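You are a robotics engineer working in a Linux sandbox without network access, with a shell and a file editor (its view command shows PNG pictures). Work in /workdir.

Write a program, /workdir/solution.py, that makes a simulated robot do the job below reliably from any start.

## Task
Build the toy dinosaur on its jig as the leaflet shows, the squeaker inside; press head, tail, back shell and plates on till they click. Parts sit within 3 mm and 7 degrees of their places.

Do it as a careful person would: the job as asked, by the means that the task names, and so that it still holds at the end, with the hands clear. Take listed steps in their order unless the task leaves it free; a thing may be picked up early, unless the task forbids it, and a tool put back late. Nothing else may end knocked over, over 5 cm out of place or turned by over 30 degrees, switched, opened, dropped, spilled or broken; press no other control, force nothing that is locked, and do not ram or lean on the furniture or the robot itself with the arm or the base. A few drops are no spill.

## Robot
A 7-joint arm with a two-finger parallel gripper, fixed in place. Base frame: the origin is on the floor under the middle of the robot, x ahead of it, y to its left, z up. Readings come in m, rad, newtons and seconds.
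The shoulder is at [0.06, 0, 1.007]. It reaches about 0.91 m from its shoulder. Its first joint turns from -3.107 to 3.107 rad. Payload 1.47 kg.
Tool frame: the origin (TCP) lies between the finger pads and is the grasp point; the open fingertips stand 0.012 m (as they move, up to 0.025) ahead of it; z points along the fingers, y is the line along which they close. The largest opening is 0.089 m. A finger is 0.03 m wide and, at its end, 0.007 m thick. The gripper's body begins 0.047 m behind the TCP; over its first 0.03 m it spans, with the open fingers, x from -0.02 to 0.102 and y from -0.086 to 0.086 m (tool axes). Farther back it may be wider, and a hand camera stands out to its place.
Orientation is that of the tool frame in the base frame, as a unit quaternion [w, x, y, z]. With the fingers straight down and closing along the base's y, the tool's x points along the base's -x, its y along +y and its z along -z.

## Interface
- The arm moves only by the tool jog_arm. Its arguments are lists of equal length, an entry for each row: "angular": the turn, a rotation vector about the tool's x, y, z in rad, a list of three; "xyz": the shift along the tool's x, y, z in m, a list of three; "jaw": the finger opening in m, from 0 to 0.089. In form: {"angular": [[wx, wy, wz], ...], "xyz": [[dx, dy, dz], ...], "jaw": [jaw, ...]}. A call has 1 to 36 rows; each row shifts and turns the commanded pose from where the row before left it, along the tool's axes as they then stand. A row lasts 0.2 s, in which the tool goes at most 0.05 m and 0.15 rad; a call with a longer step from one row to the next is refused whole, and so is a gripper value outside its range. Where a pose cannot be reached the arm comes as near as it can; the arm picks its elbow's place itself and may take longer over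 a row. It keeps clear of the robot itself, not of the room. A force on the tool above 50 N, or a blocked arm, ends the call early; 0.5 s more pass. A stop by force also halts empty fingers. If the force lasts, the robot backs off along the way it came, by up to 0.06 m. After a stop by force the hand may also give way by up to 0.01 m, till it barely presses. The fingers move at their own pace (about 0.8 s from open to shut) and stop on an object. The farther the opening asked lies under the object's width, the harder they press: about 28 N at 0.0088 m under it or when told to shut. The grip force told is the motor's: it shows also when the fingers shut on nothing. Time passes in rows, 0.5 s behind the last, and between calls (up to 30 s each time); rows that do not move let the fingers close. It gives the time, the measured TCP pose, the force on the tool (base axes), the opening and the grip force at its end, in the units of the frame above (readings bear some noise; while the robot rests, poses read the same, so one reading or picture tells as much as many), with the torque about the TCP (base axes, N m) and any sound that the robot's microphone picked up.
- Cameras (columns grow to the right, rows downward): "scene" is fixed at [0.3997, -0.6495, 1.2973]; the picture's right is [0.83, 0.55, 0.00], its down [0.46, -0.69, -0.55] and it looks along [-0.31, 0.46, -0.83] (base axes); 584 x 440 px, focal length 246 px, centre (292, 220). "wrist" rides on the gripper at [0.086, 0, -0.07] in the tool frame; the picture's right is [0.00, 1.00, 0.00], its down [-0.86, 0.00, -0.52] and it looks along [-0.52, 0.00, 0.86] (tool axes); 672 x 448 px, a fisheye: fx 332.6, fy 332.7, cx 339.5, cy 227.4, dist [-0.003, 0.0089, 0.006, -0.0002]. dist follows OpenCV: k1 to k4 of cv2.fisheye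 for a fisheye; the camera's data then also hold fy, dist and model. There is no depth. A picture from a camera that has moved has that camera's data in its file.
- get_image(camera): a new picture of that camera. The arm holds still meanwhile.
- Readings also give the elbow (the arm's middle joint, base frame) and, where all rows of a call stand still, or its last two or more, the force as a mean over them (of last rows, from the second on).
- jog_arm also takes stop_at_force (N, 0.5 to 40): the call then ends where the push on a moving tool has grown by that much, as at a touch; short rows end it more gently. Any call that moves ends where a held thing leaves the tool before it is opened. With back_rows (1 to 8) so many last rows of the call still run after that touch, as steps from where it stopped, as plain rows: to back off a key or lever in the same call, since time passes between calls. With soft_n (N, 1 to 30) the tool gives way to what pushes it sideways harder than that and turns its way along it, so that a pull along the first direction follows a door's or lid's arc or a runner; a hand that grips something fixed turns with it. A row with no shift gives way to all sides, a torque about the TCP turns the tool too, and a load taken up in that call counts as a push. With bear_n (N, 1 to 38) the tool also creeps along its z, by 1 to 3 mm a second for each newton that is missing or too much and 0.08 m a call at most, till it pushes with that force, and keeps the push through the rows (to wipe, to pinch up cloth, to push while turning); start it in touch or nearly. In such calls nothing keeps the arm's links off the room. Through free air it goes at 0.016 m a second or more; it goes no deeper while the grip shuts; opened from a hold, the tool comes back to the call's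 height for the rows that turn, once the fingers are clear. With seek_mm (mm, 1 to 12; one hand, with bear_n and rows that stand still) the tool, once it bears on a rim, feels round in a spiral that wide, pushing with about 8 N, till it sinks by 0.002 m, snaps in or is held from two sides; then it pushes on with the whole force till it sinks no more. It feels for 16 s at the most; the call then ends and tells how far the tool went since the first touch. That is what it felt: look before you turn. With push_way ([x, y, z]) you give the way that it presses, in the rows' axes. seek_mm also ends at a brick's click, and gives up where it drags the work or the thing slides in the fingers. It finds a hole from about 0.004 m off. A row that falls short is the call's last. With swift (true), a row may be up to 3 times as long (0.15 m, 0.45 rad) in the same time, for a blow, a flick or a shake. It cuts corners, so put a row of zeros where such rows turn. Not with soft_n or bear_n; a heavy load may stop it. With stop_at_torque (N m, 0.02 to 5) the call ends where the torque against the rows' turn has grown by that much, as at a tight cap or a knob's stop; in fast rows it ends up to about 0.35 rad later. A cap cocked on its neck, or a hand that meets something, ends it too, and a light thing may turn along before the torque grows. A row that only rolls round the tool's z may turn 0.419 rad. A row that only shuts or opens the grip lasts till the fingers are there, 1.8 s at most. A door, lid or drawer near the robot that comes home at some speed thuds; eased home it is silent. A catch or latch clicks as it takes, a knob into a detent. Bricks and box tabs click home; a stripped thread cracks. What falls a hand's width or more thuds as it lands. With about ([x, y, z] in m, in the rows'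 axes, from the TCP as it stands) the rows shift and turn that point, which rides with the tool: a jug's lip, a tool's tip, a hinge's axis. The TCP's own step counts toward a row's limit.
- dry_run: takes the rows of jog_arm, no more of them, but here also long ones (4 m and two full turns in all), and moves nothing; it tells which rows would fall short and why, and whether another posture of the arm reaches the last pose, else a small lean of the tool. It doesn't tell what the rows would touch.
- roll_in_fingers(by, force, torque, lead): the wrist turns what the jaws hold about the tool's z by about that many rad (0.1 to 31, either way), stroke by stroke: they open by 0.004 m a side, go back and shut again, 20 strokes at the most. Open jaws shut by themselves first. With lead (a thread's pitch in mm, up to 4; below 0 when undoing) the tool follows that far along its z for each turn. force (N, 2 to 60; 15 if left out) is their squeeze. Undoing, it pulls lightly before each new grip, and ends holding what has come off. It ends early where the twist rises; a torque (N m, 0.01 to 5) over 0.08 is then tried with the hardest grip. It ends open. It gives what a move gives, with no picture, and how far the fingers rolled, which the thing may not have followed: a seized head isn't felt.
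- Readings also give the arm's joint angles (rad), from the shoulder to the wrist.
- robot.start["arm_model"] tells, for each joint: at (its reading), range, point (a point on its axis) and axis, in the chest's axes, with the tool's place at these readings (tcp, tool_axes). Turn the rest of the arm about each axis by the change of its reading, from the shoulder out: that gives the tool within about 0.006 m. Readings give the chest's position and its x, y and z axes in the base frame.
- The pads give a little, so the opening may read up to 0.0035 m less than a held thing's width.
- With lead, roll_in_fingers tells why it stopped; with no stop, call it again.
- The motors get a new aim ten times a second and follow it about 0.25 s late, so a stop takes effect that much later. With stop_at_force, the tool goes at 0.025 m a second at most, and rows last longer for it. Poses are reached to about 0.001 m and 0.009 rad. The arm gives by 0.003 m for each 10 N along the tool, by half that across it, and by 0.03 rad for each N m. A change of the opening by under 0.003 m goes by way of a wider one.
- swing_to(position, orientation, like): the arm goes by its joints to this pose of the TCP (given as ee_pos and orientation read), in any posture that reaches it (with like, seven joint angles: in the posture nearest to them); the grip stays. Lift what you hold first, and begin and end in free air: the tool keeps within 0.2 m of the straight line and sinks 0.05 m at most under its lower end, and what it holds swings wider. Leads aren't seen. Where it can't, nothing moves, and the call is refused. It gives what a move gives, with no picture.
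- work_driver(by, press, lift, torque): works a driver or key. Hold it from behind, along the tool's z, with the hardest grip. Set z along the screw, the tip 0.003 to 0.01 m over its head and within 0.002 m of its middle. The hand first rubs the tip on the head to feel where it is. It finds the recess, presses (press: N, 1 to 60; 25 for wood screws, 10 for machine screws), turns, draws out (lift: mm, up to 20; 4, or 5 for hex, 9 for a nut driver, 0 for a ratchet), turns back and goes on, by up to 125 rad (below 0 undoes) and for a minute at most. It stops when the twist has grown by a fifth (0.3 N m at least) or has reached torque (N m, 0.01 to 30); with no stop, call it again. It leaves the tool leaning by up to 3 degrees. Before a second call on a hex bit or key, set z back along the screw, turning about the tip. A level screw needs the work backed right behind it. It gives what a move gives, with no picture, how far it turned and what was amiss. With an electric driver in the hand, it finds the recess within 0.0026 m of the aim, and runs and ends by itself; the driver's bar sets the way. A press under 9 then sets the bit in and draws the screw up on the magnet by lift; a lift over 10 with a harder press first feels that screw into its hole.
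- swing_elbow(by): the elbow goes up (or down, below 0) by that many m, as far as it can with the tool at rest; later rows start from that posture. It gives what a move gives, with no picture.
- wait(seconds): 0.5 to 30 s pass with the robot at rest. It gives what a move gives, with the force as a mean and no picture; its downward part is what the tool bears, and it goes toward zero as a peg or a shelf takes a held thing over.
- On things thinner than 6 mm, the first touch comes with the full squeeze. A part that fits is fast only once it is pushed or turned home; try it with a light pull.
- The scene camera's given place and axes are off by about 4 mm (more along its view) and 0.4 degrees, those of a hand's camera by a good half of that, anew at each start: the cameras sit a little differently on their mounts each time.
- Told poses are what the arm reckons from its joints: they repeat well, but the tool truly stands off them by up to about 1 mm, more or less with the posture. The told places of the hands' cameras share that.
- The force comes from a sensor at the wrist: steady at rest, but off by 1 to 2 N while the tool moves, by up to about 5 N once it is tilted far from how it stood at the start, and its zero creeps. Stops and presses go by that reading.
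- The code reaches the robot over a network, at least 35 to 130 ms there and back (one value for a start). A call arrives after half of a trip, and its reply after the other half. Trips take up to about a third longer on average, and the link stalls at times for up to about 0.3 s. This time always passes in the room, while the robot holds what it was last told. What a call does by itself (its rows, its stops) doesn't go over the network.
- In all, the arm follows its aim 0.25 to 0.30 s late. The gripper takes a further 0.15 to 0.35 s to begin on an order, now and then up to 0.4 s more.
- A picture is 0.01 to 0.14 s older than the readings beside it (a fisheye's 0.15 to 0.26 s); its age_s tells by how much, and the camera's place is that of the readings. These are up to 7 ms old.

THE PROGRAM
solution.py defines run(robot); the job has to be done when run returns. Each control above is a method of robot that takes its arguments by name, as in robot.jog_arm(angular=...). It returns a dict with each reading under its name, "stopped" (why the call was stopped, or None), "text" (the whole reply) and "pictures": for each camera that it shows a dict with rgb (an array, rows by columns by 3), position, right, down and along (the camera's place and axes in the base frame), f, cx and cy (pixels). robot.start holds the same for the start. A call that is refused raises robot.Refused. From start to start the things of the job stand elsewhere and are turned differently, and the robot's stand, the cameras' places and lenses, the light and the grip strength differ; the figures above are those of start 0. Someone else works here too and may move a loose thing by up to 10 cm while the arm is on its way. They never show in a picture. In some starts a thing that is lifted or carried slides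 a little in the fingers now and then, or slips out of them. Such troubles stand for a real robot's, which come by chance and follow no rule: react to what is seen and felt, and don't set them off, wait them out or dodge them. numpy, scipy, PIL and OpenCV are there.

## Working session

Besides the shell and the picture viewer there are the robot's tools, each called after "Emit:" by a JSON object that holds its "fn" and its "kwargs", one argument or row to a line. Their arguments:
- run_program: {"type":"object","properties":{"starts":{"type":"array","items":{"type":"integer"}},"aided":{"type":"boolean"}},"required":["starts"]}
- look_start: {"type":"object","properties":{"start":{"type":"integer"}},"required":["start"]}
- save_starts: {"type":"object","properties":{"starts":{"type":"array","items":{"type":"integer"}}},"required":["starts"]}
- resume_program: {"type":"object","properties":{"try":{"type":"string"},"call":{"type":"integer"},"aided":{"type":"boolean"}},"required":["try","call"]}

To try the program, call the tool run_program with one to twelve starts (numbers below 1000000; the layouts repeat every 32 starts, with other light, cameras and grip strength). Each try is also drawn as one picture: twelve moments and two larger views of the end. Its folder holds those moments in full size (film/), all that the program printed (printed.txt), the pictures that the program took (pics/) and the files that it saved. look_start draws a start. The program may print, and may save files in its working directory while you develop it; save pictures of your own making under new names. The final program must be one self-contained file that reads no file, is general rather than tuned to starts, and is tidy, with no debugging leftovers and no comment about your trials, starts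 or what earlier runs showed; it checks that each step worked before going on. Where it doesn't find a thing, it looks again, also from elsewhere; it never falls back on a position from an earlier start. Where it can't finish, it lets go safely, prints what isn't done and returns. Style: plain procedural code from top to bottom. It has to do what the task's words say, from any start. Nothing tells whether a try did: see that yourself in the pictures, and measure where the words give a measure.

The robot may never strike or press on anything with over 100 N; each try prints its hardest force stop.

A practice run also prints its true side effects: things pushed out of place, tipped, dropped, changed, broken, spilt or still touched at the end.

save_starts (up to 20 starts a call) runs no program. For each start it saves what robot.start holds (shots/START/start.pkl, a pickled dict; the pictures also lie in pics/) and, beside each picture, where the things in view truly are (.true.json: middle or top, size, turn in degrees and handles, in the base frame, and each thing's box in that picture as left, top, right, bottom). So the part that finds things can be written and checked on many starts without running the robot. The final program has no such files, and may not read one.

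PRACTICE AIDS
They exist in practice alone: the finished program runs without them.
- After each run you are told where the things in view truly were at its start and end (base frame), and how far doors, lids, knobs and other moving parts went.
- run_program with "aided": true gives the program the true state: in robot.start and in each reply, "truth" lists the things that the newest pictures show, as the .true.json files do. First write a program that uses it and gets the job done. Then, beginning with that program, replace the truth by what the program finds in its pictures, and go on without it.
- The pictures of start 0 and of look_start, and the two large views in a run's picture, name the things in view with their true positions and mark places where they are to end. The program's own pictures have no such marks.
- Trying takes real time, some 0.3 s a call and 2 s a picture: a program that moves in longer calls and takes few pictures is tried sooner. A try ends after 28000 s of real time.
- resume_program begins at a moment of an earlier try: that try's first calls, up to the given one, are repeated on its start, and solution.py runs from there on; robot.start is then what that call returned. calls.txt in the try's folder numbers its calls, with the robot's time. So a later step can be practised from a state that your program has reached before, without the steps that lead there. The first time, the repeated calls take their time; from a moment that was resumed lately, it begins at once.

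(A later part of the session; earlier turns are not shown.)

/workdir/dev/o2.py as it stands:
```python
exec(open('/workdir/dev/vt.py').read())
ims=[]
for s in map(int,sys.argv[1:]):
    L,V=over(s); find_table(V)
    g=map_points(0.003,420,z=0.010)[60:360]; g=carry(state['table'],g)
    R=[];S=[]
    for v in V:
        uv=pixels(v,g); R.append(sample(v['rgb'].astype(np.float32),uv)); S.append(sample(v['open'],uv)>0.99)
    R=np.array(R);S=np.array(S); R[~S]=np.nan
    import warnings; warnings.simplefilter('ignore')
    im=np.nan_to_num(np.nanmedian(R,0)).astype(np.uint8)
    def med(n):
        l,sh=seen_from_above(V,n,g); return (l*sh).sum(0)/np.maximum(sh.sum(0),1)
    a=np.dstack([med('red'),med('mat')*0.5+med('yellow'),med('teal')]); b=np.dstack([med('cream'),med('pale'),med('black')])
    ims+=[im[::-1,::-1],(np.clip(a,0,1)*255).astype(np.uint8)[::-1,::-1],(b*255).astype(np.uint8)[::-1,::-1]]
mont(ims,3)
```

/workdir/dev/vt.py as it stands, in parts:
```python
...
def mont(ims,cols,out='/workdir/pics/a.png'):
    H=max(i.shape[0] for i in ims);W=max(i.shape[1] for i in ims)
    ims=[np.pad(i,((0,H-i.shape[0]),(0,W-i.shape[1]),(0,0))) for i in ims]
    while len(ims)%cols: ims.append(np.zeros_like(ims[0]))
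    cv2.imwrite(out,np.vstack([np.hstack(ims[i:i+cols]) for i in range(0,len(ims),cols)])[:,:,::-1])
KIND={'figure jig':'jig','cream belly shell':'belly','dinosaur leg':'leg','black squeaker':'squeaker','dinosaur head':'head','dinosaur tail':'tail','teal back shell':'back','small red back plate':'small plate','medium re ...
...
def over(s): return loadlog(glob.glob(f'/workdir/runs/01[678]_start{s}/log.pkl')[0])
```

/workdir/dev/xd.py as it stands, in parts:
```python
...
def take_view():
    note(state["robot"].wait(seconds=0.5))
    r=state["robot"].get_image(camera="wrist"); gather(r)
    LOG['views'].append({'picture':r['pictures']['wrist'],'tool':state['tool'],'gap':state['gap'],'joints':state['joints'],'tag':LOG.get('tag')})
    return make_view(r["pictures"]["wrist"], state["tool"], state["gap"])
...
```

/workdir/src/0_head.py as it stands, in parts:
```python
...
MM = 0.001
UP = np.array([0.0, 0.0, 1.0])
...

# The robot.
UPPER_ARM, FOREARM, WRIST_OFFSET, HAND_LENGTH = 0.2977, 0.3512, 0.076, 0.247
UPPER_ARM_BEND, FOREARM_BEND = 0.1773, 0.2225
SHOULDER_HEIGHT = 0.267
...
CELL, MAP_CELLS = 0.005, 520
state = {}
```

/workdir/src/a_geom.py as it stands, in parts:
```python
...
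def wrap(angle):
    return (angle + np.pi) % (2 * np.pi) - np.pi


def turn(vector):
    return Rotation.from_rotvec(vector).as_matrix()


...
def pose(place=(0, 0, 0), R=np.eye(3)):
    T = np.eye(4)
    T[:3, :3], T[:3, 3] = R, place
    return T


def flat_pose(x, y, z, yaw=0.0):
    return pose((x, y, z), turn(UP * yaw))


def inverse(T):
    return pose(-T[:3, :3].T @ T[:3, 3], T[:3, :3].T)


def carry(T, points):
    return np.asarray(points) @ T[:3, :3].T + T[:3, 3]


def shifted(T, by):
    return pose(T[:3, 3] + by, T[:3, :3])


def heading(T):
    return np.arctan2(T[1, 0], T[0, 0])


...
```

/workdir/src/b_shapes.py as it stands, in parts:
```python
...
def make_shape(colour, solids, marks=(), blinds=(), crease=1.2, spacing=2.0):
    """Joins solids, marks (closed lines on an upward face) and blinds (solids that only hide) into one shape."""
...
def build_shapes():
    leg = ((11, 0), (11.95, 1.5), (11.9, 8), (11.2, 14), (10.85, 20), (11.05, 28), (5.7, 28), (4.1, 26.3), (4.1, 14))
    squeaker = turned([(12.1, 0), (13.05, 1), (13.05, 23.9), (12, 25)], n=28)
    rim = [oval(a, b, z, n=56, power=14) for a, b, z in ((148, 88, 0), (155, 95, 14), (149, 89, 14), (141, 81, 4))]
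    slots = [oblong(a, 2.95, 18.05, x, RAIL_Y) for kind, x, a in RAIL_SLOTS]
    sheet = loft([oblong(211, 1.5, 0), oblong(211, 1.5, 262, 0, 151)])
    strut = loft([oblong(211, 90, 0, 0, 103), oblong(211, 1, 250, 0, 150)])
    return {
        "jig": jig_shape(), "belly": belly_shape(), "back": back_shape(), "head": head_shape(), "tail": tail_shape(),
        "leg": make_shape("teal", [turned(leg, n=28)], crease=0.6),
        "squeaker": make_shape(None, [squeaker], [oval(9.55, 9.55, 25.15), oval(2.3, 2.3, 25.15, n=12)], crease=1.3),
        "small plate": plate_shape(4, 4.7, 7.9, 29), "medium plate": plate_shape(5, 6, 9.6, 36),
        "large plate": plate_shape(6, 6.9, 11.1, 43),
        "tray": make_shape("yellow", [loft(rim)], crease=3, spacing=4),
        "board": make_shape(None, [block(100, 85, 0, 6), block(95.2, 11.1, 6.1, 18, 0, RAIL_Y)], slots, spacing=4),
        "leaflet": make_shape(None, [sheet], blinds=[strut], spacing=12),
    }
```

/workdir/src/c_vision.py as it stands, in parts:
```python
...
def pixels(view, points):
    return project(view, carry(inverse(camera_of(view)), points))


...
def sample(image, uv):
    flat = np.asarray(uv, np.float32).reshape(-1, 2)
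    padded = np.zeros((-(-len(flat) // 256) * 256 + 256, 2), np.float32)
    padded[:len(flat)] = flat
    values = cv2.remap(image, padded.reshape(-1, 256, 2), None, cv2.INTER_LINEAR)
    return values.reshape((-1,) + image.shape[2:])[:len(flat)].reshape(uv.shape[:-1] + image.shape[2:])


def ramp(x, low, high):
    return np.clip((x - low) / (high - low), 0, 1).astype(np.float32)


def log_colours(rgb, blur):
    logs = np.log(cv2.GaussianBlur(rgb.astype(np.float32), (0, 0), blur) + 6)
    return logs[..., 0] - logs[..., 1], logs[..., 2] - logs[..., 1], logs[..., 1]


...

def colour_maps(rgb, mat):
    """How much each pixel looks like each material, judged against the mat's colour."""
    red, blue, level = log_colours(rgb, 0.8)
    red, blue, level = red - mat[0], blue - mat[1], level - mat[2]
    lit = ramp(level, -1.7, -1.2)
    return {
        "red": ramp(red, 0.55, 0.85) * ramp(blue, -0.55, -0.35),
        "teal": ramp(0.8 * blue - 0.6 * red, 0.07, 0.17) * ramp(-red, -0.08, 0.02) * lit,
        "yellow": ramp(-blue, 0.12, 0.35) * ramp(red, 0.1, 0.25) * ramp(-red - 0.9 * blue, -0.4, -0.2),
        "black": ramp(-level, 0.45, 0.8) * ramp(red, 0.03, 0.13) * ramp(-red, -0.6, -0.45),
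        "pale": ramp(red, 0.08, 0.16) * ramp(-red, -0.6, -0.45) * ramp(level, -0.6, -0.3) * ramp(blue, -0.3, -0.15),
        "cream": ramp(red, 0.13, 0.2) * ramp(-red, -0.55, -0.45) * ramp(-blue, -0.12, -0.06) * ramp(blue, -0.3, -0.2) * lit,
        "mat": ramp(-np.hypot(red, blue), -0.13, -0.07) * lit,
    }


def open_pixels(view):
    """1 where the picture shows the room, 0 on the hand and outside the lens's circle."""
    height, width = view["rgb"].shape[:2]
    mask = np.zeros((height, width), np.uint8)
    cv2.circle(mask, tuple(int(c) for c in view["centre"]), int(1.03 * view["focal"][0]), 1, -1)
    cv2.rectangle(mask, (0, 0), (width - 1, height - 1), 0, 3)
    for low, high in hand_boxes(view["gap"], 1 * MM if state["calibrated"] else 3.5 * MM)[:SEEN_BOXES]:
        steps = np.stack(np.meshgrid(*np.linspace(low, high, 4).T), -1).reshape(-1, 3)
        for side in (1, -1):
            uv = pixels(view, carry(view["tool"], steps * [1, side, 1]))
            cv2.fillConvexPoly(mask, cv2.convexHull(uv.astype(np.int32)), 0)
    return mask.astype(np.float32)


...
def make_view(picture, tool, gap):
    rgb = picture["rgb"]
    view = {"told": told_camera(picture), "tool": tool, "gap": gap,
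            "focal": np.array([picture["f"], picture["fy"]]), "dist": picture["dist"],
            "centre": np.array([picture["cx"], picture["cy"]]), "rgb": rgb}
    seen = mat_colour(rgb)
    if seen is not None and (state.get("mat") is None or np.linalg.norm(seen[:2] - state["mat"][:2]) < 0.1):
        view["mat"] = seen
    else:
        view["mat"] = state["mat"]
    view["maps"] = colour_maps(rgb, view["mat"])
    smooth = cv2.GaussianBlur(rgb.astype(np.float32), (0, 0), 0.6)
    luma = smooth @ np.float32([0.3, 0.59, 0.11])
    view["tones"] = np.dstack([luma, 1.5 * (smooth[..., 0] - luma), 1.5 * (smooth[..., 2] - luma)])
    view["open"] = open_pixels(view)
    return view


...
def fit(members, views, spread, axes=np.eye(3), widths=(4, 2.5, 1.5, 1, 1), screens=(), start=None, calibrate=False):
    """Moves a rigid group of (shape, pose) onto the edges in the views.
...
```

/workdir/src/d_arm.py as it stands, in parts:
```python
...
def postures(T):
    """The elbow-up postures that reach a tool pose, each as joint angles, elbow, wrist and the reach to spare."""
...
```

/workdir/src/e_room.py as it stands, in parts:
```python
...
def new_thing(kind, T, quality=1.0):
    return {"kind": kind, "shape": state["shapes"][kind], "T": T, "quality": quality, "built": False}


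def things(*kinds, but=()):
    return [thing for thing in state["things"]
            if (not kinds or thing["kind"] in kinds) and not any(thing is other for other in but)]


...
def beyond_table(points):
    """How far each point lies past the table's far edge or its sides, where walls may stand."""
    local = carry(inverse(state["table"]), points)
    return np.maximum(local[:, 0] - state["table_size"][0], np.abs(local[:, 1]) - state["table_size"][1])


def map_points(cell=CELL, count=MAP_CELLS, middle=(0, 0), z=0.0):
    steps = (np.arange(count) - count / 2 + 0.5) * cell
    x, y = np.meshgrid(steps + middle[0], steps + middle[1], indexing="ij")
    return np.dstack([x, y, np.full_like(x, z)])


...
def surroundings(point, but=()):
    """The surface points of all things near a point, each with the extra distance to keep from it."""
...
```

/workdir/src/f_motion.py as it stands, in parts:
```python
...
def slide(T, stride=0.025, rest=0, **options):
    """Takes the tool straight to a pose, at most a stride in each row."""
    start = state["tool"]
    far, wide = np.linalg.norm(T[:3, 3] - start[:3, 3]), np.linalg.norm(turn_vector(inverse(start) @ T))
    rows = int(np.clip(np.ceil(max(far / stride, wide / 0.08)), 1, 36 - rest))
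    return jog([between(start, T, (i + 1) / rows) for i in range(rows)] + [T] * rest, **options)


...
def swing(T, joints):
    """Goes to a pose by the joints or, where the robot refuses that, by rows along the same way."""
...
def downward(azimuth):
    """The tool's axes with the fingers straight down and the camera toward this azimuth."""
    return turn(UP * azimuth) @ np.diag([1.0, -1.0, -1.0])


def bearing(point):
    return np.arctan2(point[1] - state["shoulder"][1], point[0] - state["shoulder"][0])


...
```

View /workdir/pics/a.png

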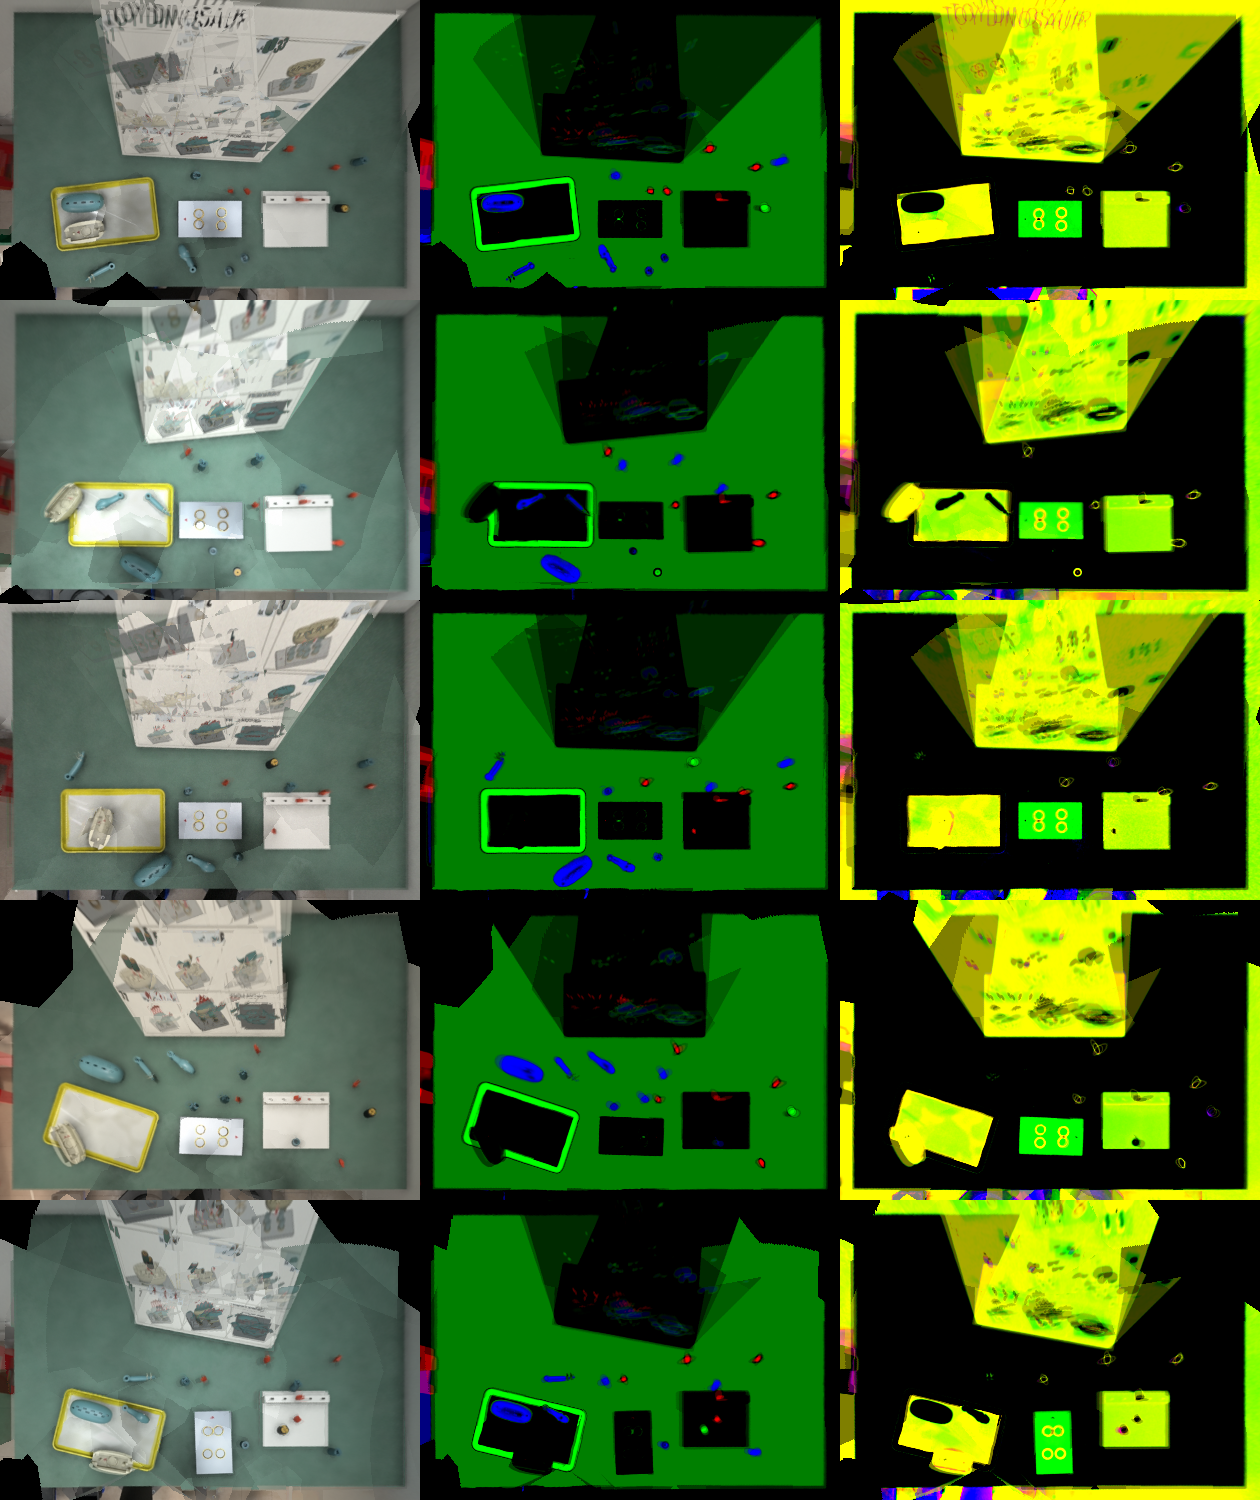

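```bash
cd /workdir; python3 - <<'EOF'
import re
p='src/0_head.py'; s=open(p).read()
s=s.replace('''
# The robot.''','''ARROWS = {"jig": (75.6, 0, 14.1), "belly": (22.0, 0, 22.2)}
PLATES = ("small plate", "medium plate", "large plate")
ROUND = ("leg", "squeaker")
TWO_WAY = PLATES + ("back", "tray")
PARTS_BY_COLOUR = {"teal": ("back", "head", "tail", "leg"), "red": PLATES, "black": ("squeaker",)}

# What the big things look like from above: a colour between an outer and an inner oblong (half sizes and y, in mm).
FOOTPRINTS = {"leaflet": [("pale", (208, 15, 15), (0, 0, 0)), ("mat", (235, 22, -5), (214, 50, 46))],
              "tray": [("yellow", (154, 94, 0), (142, 82, 0)), ("pale", (135, 75, 0), (0, 0, 0))],
              "board": [("pale", (98, 83, 0), (0, 0, 0)), ("mat", (115, 100, 0), (103, 88, 0))],
              "jig": [("pale", (93, 53, 0), (0, 0, 0)), ("mat", (110, 70, 0), (98, 58, 0))]}

# The robot.''')
open(p,'w').write(s)
p='src/b_shapes.py'; s=open(p).read()
s=s.replace('"squeaker": make_shape(None,','"squeaker": make_shape("black",')
open(p,'w').write(s)
EOF
cat > src/g_survey.py <<'EOF'


# ---------------------------------------------------------------- finding the table and the big things on it

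def seen_from_above(views, images, grid):
    """Each view's image laid onto a grid of points, and where the view shows those points."""
    places = [pixels(view, grid) for view in views]
    shown = np.array([sample(view["open"], uv) > 0.99 for view, uv in zip(views, places)], np.float32)
    return np.array([sample(image, uv) for image, uv in zip(images, places)]) * shown, shown


def colour_from_above(views, colour, grid):
    layers, shown = seen_from_above(views, [view["maps"][colour] for view in views], grid)
    return layers.sum(0) / np.maximum(shown.sum(0), 1)


def find_table(views):
    """Fits a rectangle to the mat; its x points away from the robot."""
    grid = map_points(z=state["table_height"])
    mat = (colour_from_above(views, "mat", grid) > 0.5).astype(np.uint8)
    count, labels = cv2.connectedComponents(cv2.morphologyEx(mat, cv2.MORPH_OPEN, np.ones((3, 3))))
    if count < 2:
        return False
    sizes = np.bincount(labels.ravel())[1:]
    points = grid[np.isin(labels, 1 + np.flatnonzero(sizes > 0.15 * sizes.max()))]
    (x, y), size, angle = cv2.minAreaRect(points[:, :2].astype(np.float32))
    yaw = np.radians(angle) + (np.pi / 2 if size[0] > size[1] else 0)
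    yaw += np.pi if np.cos(yaw - bearing((x, y))) < 0 else 0
    state.update(table=flat_pose(x, y, state["table_height"], yaw), table_size=np.sort(size) / 2)
    walled = beyond_table(grid.reshape(-1, 3)).reshape(grid.shape[:2]) > -0.005
    state["walls"] = np.where(walled, 3.0, state["table_height"]).astype(np.float32)
    return True


def on_table(points):
    return np.all(np.abs(carry(inverse(state["table"]), points)[..., :2]) < state["table_size"] - 0.008, -1)


def turned_grid(reach, cell, yaw):
    """The coordinates (mm) of a square of cells, in axes that are turned by yaw."""
    return (map_points(cell, 2 * int(reach / cell) + 1) @ turn(UP * yaw) / MM).transpose(2, 0, 1)[:2]


def correlate(layer, kernel):
    return cv2.filter2D(layer, -1, kernel.astype(np.float32), borderType=cv2.BORDER_CONSTANT)


def match_footprint(kind, views):
    """Where on the table a big thing's footprint fits best."""
    grid = map_points(CELL, 290, state["table"][:2, 3], state["table_height"] + (0 if kind == "leaflet" else 0.01))
    layers = {colour: colour_from_above(views, colour, grid) * on_table(grid) for colour, _, _ in FOOTPRINTS[kind]}
    best = (0, None)
    for yaw in np.radians(np.arange(0, 360 if kind == "leaflet" else 180, 3)):
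        x, y = turned_grid(1.2 * MM * max(outer[0] for _, outer, _ in FOOTPRINTS[kind]) + 0.01, CELL, yaw)
        score = 1
        for colour, *oblongs in FOOTPRINTS[kind]:
            outer, inner = (ramp(np.minimum(a - np.abs(x), b - np.abs(y - middle)), -2.5, 2.5) * (a > 0) for a, b, middle in oblongs)
            score = score * correlate(layers[colour], outer * (1 - inner) / np.sum(outer * (1 - inner)))
        if score.max() > best[0]:
            place = grid.reshape(-1, 3)[score.argmax()]
            best = (score.max(), flat_pose(place[0], place[1], state["table_height"], yaw))
    return best


def fit_flat(kind, T, views, doubt=0.006):
    """Fits a thing that stands flat on the table. Returns its pose and the fit's quality."""
    shape = state["shapes"][kind]
    motion, quality = fit([(shape, T)], views, [doubt, doubt, 1e-4, 1e-4, 1e-4, 8 * doubt])
    return motion @ T, quality


def arrow_seen(kind, T, views):
    """How much redder the place of the arrow is than its surroundings."""
    spots = carry(T, (np.array(ARROWS[kind]) + 1.5 * np.array([(x, y, 0) for x in range(-4, 5) for y in range(-4, 5)])) * MM)
    layers, shown = seen_from_above(views, [view["redness"] for view in views], spots)
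    whole = shown.min(1) > 0
    return np.mean(layers[whole].max(1) - np.median(layers[whole], axis=1)) if whole.any() else 0.0


def find_big_things(views):
    """Finds the leaflet, the tray, the parts board and the jig."""
    state["things"] = things(but=things(*FOOTPRINTS))
    for kind in FOOTPRINTS:
        score, T = match_footprint(kind, views)
        if score < 0.45:
            continue
        fits = [fit_flat(kind, T @ flat_pose(0, 0, 0, yaw), views) for yaw in ((0, np.pi) if kind in ("board", "jig") else (0,))]
        T, quality = max(fits, key=lambda found: arrow_seen(kind, found[0], views) if kind == "jig" else found[1])
        state["things"].append(new_thing(kind, T, quality))
        if state.get("debug"): print(kind, round(score, 2), [round(f[1], 2) for f in fits], [round(arrow_seen(kind, f[0], views), 2) for f in fits] if kind == "jig" else "")


def overlook(azimuth, tilt):
    """The tool's pose and posture for a view over the table from high up, near the robot."""
    out = np.array([np.cos(azimuth), np.sin(azimuth), 0])
    place = state["shoulder"] + 0.42 * out + UP * (0.36 - SHOULDER_HEIGHT)
    T = pose(place, turn(tilt * np.cross(out, UP)) @ downward(azimuth))
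    return T, min(postures(T), key=lambda posture: abs(posture["joints"][4]))["joints"]


def overview():
    """Pictures of the whole table, taken from above everything on it."""
    slide(shifted(state["tool"], UP * max(0.0, state["table_height"] + 0.36 - state["tool"][2, 3])))
    swing(*overlook(0.6 * bearing(state["tool"][:3, 3]), 0.75))
    views = [take_view()]
    find_table(views)
    middle = bearing(state["table"][:3, 3])
    way = 1 if bearing(state["tool"][:3, 3]) < middle else -1
    for offset, tilt in ((-0.85, 0.65), (-0.3, 0.85), (0.3, 0.5), (0.85, 0.7)):
        swing(*overlook(middle + way * offset, tilt))
        views.append(take_view())
    find_table(views)
    return views
EOF
python3 - <<'EOF'
p='/workdir/src/c_vision.py'; s=open(p).read()
s=s.replace('''    view["open"] = open_pixels(view)''','''    view["redness"] = log_colours(rgb, 0.6)[0]
    view["open"] = open_pixels(view)''')
open(p,'w').write(s)
EOF
cat > dev/o3.py <<'EOF'
exec(open('/workdir/dev/vt.py').read())
for s in map(int,sys.argv[1:]):
    L,V=over(s); find_table(V); t0=time.time(); state['debug']=False
    find_big_things(V); out=f'{s} {time.time()-t0:.1f}s'
    for k in FOOTPRINTS:
        f=things(k); tr=[t for t in L['truth'] if KIND[t['name']]==k]
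        if not f: out+=f' | {k} NONE'; continue
        T=f[0]['T']; out+=f" | {k} q{f[0]['quality']:.2f}"
        if tr:
            c=carry(T,[0,0.0965,0]) if k=='leaflet' else T[:3,3]
            dy=np.degrees(wrap(heading(T)-np.radians(tr[0]['yaw']+(180 if k=='jig' else 0))))
            if k=='tray': dy=(dy+90)%180-90
            out+=f" {np.linalg.norm(c[:2]-tr[0]['centre'][:2])*1000:.0f}mm {dy:.0f}d"
        else: out+=f" {carry(inverse(state['table']),T[:3,3])[:2].round(2)} {np.degrees(wrap(heading(T)-heading(state['table']))):.0f}"
    print(out,flush=True)
EOF
(python3 dev/o3.py $(seq 32 47) > /tmp/a.txt 2>&1 & python3 dev/o3.py $(seq 48 63) > /tmp/b.txt 2>&1; wait); cat /tmp/a.txt /tmp/b.txt
```

```text
32 3.6s | leaflet q0.85 4mm -0d | tray q0.93 3mm 0d | board q0.75 5mm -0d | jig q0.65 4mm 0d
33 4.7s | leaflet q0.93 [ 0.05 -0.02] -84 | tray q0.78 6mm 0d | board q0.65 2mm 0d | jig q0.61 4mm -0d
34 3.3s | leaflet q0.80 6mm 0d | tray q0.90 3mm 0d | board q0.86 3mm 0d | jig q0.68 3mm 0d
35 3.6s | leaflet q0.89 [ 0.05 -0.01] -90 | tray q0.90 2mm -0d | board q0.86 3mm -0d | jig q0.77 2mm 0d
36 3.6s | leaflet q0.93 [0.05 0.02] -101 | tray q0.68 6mm 1d | board q0.64 6mm 0d | jig q0.54 4mm -0d
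37 3.8s | leaflet q0.91 [ 0.03 -0.01] -104 | tray q0.87 4mm -0d | board q0.72 4mm 0d | jig q0.70 4mm 0d
38 3.7s | leaflet q0.87 4mm -0d | tray q0.90 2mm 0d | board q0.81 2mm 0d | jig q0.76 2mm 1d
39 3.9s | leaflet q0.86 [-0.03  0.03] -97 | tray q0.86 0mm 0d | board q0.80 1mm 0d | jig q0.79 0mm 0d
40 3.9s | leaflet q0.85 [0.03 0.01] -86 | tray q0.90 2mm -0d | board q0.66 1mm -0d | jig q0.60 3mm -0d
41 3.8s | leaflet q0.82 [ 0.02 -0.02] -94 | tray q0.88 4mm 0d | board q0.78 5mm 0d | jig q0.75 5mm 0d
42 3.5s | leaflet q0.86 [0.01 0.05] -94 | tray q0.91 2mm -0d | board q0.81 2mm -0d | jig q0.78 2mm 0d
43 3.7s | leaflet q0.88 [-0.  0.] -94 | tray q0.74 7mm 0d | board q0.74 3mm -0d | jig q0.78 4mm -0d
44 3.6s | leaflet q0.69 [ 0.05 -0.07] -79 | tray q0.94 2mm -0d | board q0.77 2mm -0d | jig q0.70 2mm 0d
45 4.3s | leaflet q0.86 [ 0.05 -0.04] -79 | tray q0.89 6mm 0d | board q0.74 5mm 0d | jig q0.15 212mm -176d
46 4.2s | leaflet q0.88 [ 0.04 -0.05] -84 | tray q0.87 4mm 0d | board q0.73 3mm -0d | jig q0.62 3mm -0d
47 3.7s | leaflet q0.95 [ 0.02 -0.04] -83 | tray q0.72 1mm -0d | board q0.63 3mm -0d | jig q0.56 2mm 0d
48 3.4s | leaflet q0.88 [0.03 0.01] -84 | tray q0.95 3mm 0d | board q0.83 4mm 0d | jig q0.74 3mm 1d
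49 4.7s | leaflet q0.94 1mm 0d | tray q0.92 2mm -0d | board q0.79 3mm -0d | jig q0.13 299mm -87d
50 3.4s | leaflet q0.87 2mm 0d | tray q0.87 3mm -0d | board q0.83 1mm -0d | jig q0.70 2mm 0d
51 3.6s | leaflet q0.88 5mm 0d | tray q0.96 2mm 0d | board q0.80 3mm 0d | jig q0.72 2mm -0d
52 3.6s | leaflet q0.87 5mm -0d | tray q0.95 3mm 1d | board q0.88 3mm 0d | jig q0.76 2mm 0d
53 3.8s | leaflet q0.91 [0.05 0.04] -100 | tray q0.88 3mm -0d | board q0.71 6mm 0d | jig q0.77 3mm 0d
54 3.6s | leaflet q0.79 [ 0.   -0.02] -93 | tray q0.71 8mm 0d | board q0.82 5mm -0d | jig q0.65 6mm -0d
55 3.5s | leaflet q0.71 10mm 0d | tray q0.70 5mm 0d | board q0.70 2mm -0d | jig q0.75 2mm 0d
56 3.6s | leaflet q0.85 [ 0.06 -0.03] -103 | tray q0.85 1mm -0d | board q0.83 3mm 0d | jig q0.75 2mm 0d
57 3.8s | leaflet q0.88 [-0.05 -0.04] -91 | tray q0.93 4mm -0d | board q0.70 4mm -0d | jig q0.54 4mm -1d
58 3.8s | leaflet q0.79 [0.04 0.03] -101 | tray q0.82 3mm -0d | board q0.85 2mm -0d | jig q0.18 218mm -174d
59 3.6s | leaflet q0.78 4mm 0d | tray q0.91 2mm -0d | board q0.82 2mm 0d | jig q0.74 2mm 0d
60 3.7s | leaflet q0.93 [ 0.01 -0.  ] -88 | tray q0.90 5mm -0d | board q0.68 5mm 0d | jig q0.66 4mm 0d
61 3.9s | leaflet q0.82 9mm -0d | tray q0.79 5mm -0d | board q0.74 6mm 0d | jig q0.75 5mm 0d
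62 4.0s | leaflet q0.80 4mm -0d | tray q0.90 1mm -0d | board q0.80 1mm 0d | jig q0.73 1mm -0d
63 4.3s | leaflet q0.94 [0.02 0.03] -83 | tray q0.95 2mm -0d | board q0.81 2mm -0d | jig q0.70 1mm -0d
```

```bash
cd /workdir; python3 dev/o2.py 45 49 58 47 57
```

```text
Traceback (most recent call last):
  File "/workdir/dev/o2.py", line 14, in <module>
    a=np.dstack([med('red'),med('mat')*0.5+med('yellow'),med('teal')]); b=np.dstack([med('cream'),med('pale'),med('black')])
                 ~~~^^^^^^^
  File "/workdir/dev/o2.py", line 13, in med
    l,sh=seen_from_above(V,n,g); return (l*sh).sum(0)/np.maximum(sh.sum(0),1)
         ~~~~~~~~~~~~~~~^^^^^^^
  File "/workdir/src/g_survey.py", line 9, in seen_from_above
    return np.array([sample(image, uv) for image, uv in zip(images, places)]) * shown, shown
                     ~~~~~~^^^^^^^^^^^
  File "/workdir/src/c_vision.py", line 39, in sample
    values = cv2.remap(image, padded.reshape(-1, 256, 2), None, cv2.INTER_LINEAR)
cv2.error: OpenCV(4.12.0) :-1: error: (-5:Bad argument) in function 'remap'
> Overload resolution failed:
>  - src is not a numpy array, neither a scalar
>  - Expected Ptr<cv::UMat> for argument 'src'
```

View /workdir/pics/a.png

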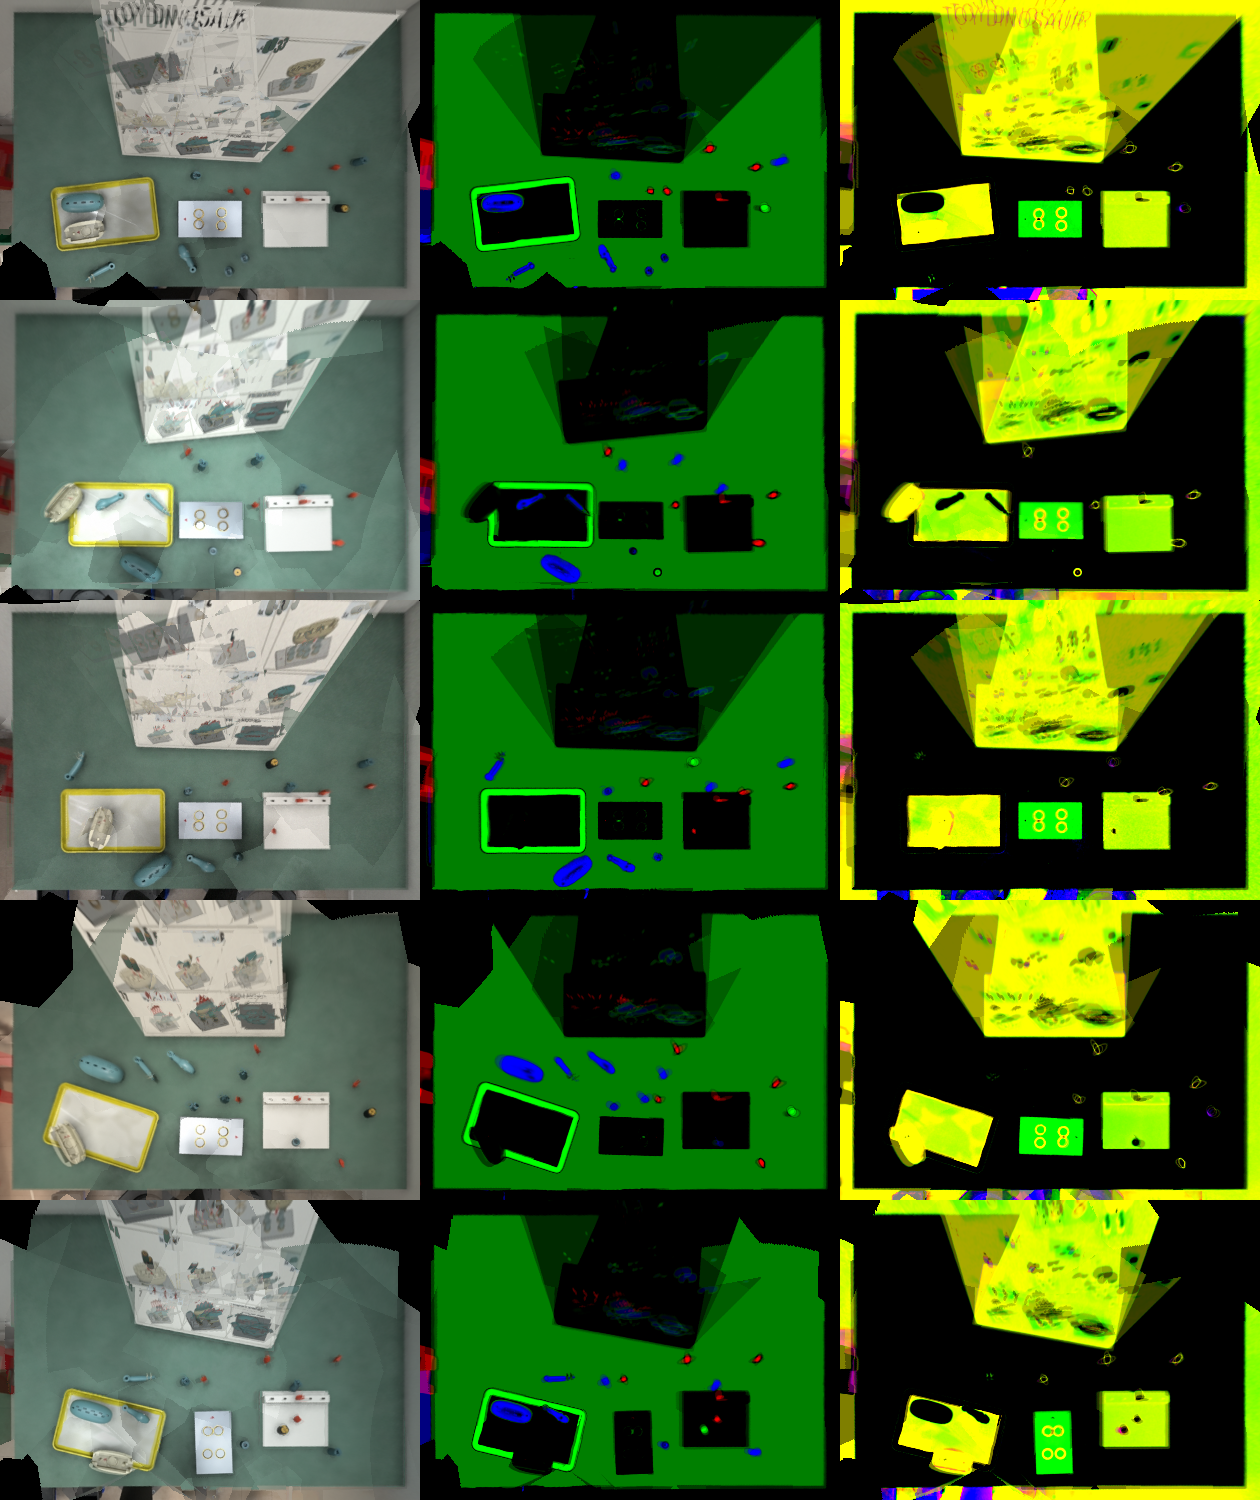

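```bash
cd /workdir; sed -i 's/l,sh=seen_from_above(V,n,g); return (l\*sh).sum(0)\/np.maximum(sh.sum(0),1)/return colour_from_above(V,n,g)/' dev/o2.py; python3 dev/o2.py 45 49 58
```

```text
(no output)
```

View /workdir/pics/a.png

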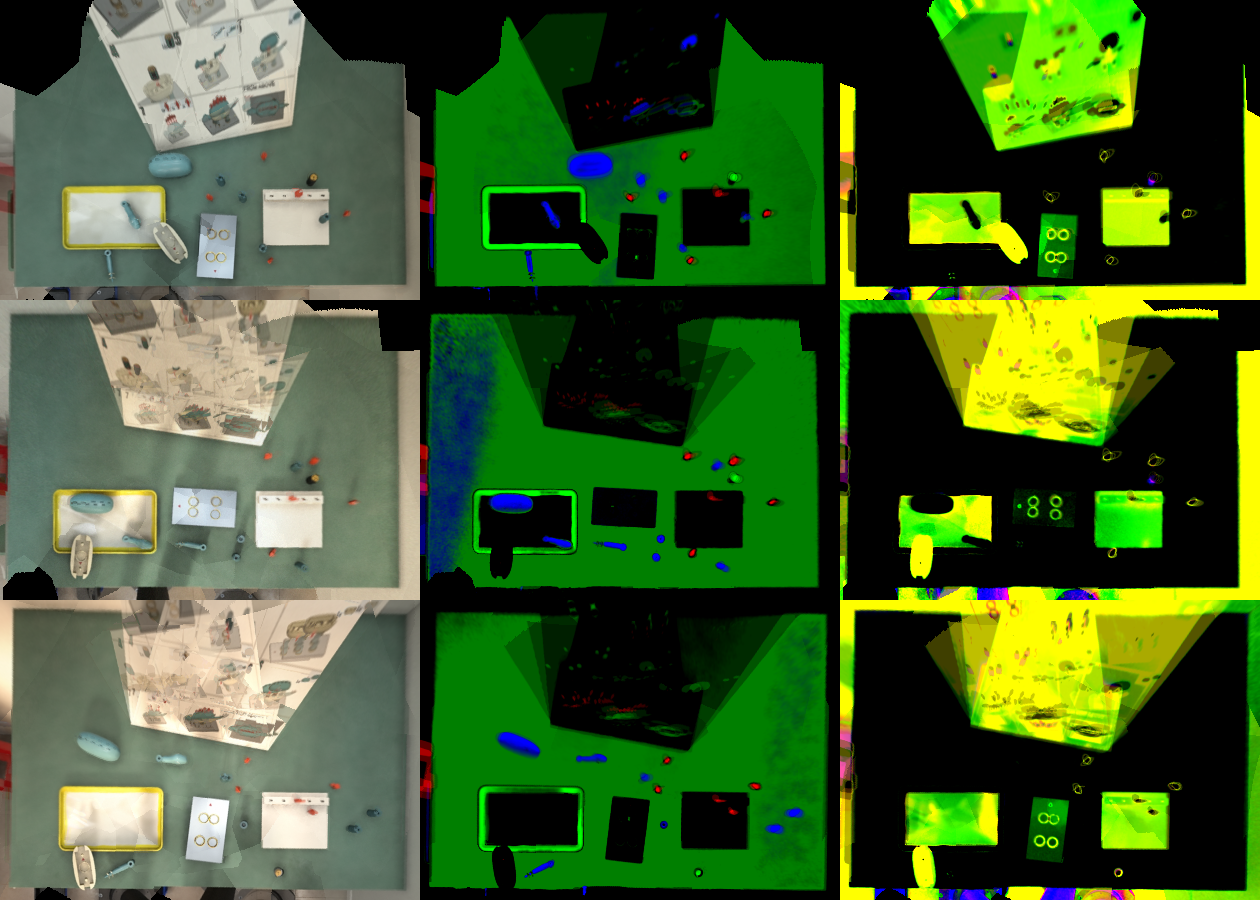

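```bash
cd /workdir; python3 - <<'EOF'
p='/workdir/src/c_vision.py'; s=open(p).read()
old=s[s.index('def colour_maps(rgb, mat):'):s.index('    lit = ramp(level')]
new='''def against_mat(rgb, mat):
    """Each pixel's log colour less that of the mat around it, which follows the light across the picture."""
    logs = np.dstack(log_colours(rgb, 0.8))
    small = cv2.resize(logs, None, fx=0.25, fy=0.25, interpolation=cv2.INTER_AREA)
    field = np.zeros_like(small) + np.float32(mat)
    for _ in range(4):
        weight = (ramp(-np.linalg.norm((small - field)[..., :2], axis=2), -0.09, -0.04) * ramp(small[..., 2], 3.3, 3.8))[..., None]
        near, far = ([cv2.GaussianBlur(image, (0, 0), blur) for image in (weight * small, weight[..., 0])] for blur in (8, 25))
        field = (near[0] + 0.1 * far[0] + 1e-3 * np.float32(mat)) / (near[1] + 0.1 * far[1] + 1e-3)[..., None]
    return (logs - cv2.resize(field, logs.shape[1::-1])).transpose(2, 0, 1)


def colour_maps(rgb, mat):
    """How much each pixel looks like each material."""
    red, blue, level = against_mat(rgb, mat)
'''
s=s.replace(old,new); open(p,'w').write(s)
EOF
cat > dev/o4.py <<'EOF'
exec(open('/workdir/dev/vt.py').read())
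import matplotlib; matplotlib.use('Agg')
EOF
python3 -c "import matplotlib" 2>&1
cat > dev/o4.py <<'EOF'
exec(open('/workdir/dev/vt.py').read())
D={}
for s in range(32,64):
    L,V=over(s); find_table(V)
    for v in V:
        c=against_mat(v['rgb'],v['mat']).transpose(1,2,0).copy()
        for t in L['truth']:
            k=KIND[t['name']]; p=np.array(t['centre']); pts=None
            yaw=np.radians(t['yaw']); T=flat_pose(*p,yaw)
            if k in('back','leg'): pts=carry(T,np.array([[x,y,z] for x in(-1,0,1) for y in (-1,1) for z in (0.5,)])*([.035,.013,.02] if k=='back' else [.004,.004,.0])); n='teal_'+k
            elif k=='jig': pts=carry(T,np.array([[x,y,0.004] for x in(-.08,0,.08) for y in (-.043,.043)])); n=k
            elif k=='board': pts=carry(T,np.array([[x,y,-.003] for x in(-.06,0,.06) for y in (-.05,.0)])); n=k
            elif k=='belly': pts=carry(T,np.array([[x,y,.015] for x in(-.02,0,.02) for y in (-.01,.01)])); n=k
            elif k=='tray': pts=carry(T,np.array([[x,y,.004] for x in(-.1,0,.1) for y in (-.088,.088)])); n=k
            elif 'plate' in k: pts=p[None]; n='red'
            if pts is None: continue
            uv=pixels(v,pts); ok=sample(v['open'],uv)>.99
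            D.setdefault(n,[]).extend(sample(c,uv)[ok])
        pts=carry(state['table'],np.array([[x,y,0] for x in np.linspace(-.38,-.05,8) for y in np.linspace(-.56,.56,20)]))
        uv=pixels(v,pts); ok=sample(v['open'],uv)>.99; D.setdefault('mat',[]).extend(sample(c,uv)[ok])
im=np.full((900,1800,3),255,np.uint8)
cols={'mat':(0,150,0),'teal_back':(0,200,255),'teal_leg':(0,0,255),'jig':(120,120,160),'board':(0,0,0),'belly':(255,150,0),'tray':(200,200,0),'red':(255,0,0)}
for o in (0,900):
    for g in np.arange(-1,2.01,0.2):
        cv2.line(im,(int(o+300+g*300),0),(int(o+300+g*300),900),(220,220,220) if abs(g)>.01 else (100,100,100),1)
    for g in np.arange(-1.4,1.41,0.2):
        cv2.line(im,(o,int(450-g*300)),(o+900,int(450-g*300)),(220,220,220) if abs(g)>.01 else (100,100,100),1)
for n,c in cols.items():
    a=np.array(D[n]); print(n,len(a),np.percentile(a,[5,50,95],axis=0).T.round(2).tolist())
    for r,b,l in a[::max(1,len(a)//1500)]:
        cv2.circle(im,(int(300+r*300),int(450-b*300)),1,c,-1); cv2.circle(im,(int(1200+r*300),int(450-l*300)),1,c,-1)
mont([im],1)
EOF
python3 dev/o4.py
```

```text
Traceback (most recent call last):
  File "<string>", line 1, in <module>
    import matplotlib
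ModuleNotFoundError: No module named 'matplotlib'
mat 15625 [[-0.02, 0.0, 0.24], [-0.11, 0.0, 0.12], [-0.1, 0.03, 0.66]]
teal_back 554 [[-0.16, -0.12, -0.04], [0.1, 0.13, 0.16], [0.12, 0.27, 0.45]]
teal_leg 2746 [[-0.2, -0.11, 0.03], [0.08, 0.14, 0.16], [-0.71, -0.26, 0.11]]
jig 495 [[0.11, 0.16, 0.2], [0.1, 0.14, 0.18], [-0.06, 0.54, 0.78]]
board 682 [[0.17, 0.21, 0.24], [0.06, 0.08, 0.14], [0.41, 0.64, 0.72]]
belly 373 [[0.2, 0.23, 0.26], [-0.1, -0.03, 0.02], [0.01, 0.37, 0.56]]
tray 490 [[0.21, 0.26, 0.29], [-1.4, -1.12, -0.15], [-0.02, 0.4, 0.59]]
red 642 [[0.59, 1.0, 1.16], [-0.29, -0.17, -0.01], [-0.87, -0.48, -0.01]]
```

View /workdir/pics/a.png

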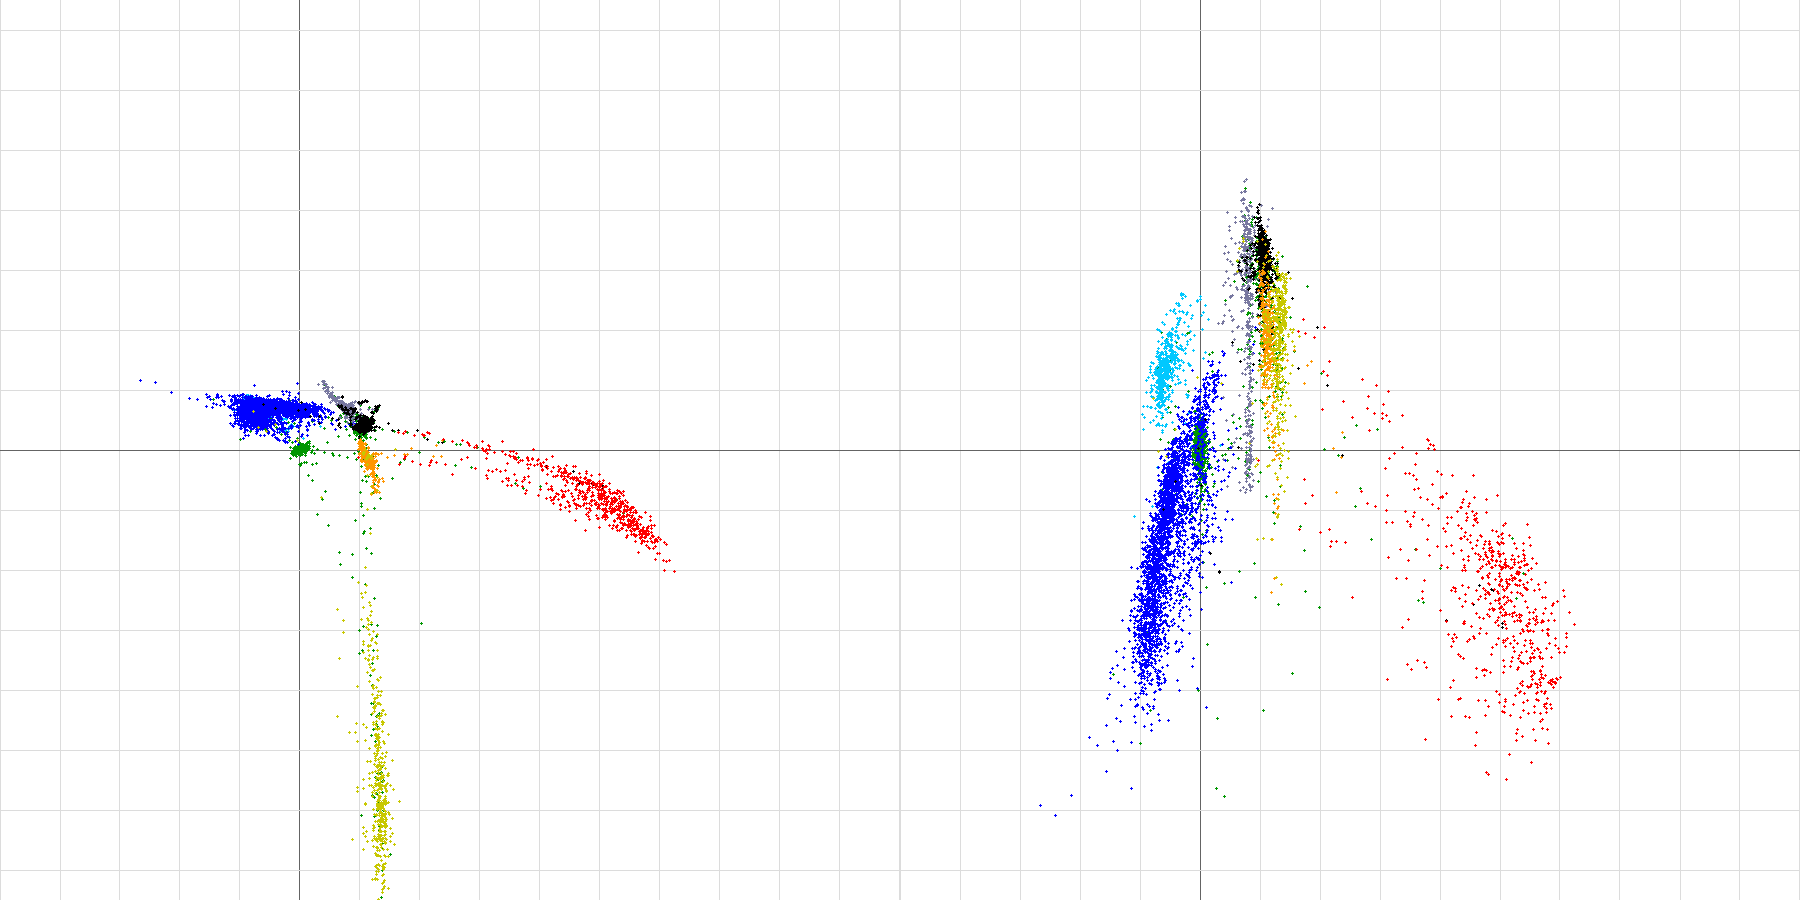

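```bash
cd /workdir; python3 - <<'EOF'
p='/workdir/src/c_vision.py'; s=open(p).read()
old=s[s.index('    lit = ramp(level'):s.index('def open_pixels')]
new='''    lit, neutral = ramp(level, -1.7, -1.2), ramp(red, 0.06, 0.11) * ramp(-red, -0.5, -0.38)
    yellow = ramp(-blue, 0.15, 0.35) * ramp(red, 0.08, 0.18) * ramp(-red - 0.9 * blue, -0.35, -0.15)
    return {
        "red": ramp(red, 0.45, 0.75) * ramp(red + 0.9 * blue, 0.2, 0.4),
        "teal": ramp(blue - 0.2 * red, 0.04, 0.1) * ramp(-red, -0.11, -0.05) * lit,
        "yellow": yellow,
        "black": np.maximum(neutral * ramp(-level, 0.35, 0.7), yellow * ramp(red, 0.28, 0.34)),
        "pale": neutral * ramp(level, -0.6, -0.3) * ramp(blue, -0.3, -0.15),
        "cream": neutral * ramp(-blue, -0.045, -0.01) * ramp(blue, -0.25, -0.15) * ramp(level, -0.7, -0.4),
        "mat": ramp(-np.hypot(red, blue), -0.1, -0.05) * lit,
    }


'''
s=s.replace(old,new); open(p,'w').write(s)
EOF
python3 dev/o2.py 45 49 34 51 46
```

```text
(no output)
```

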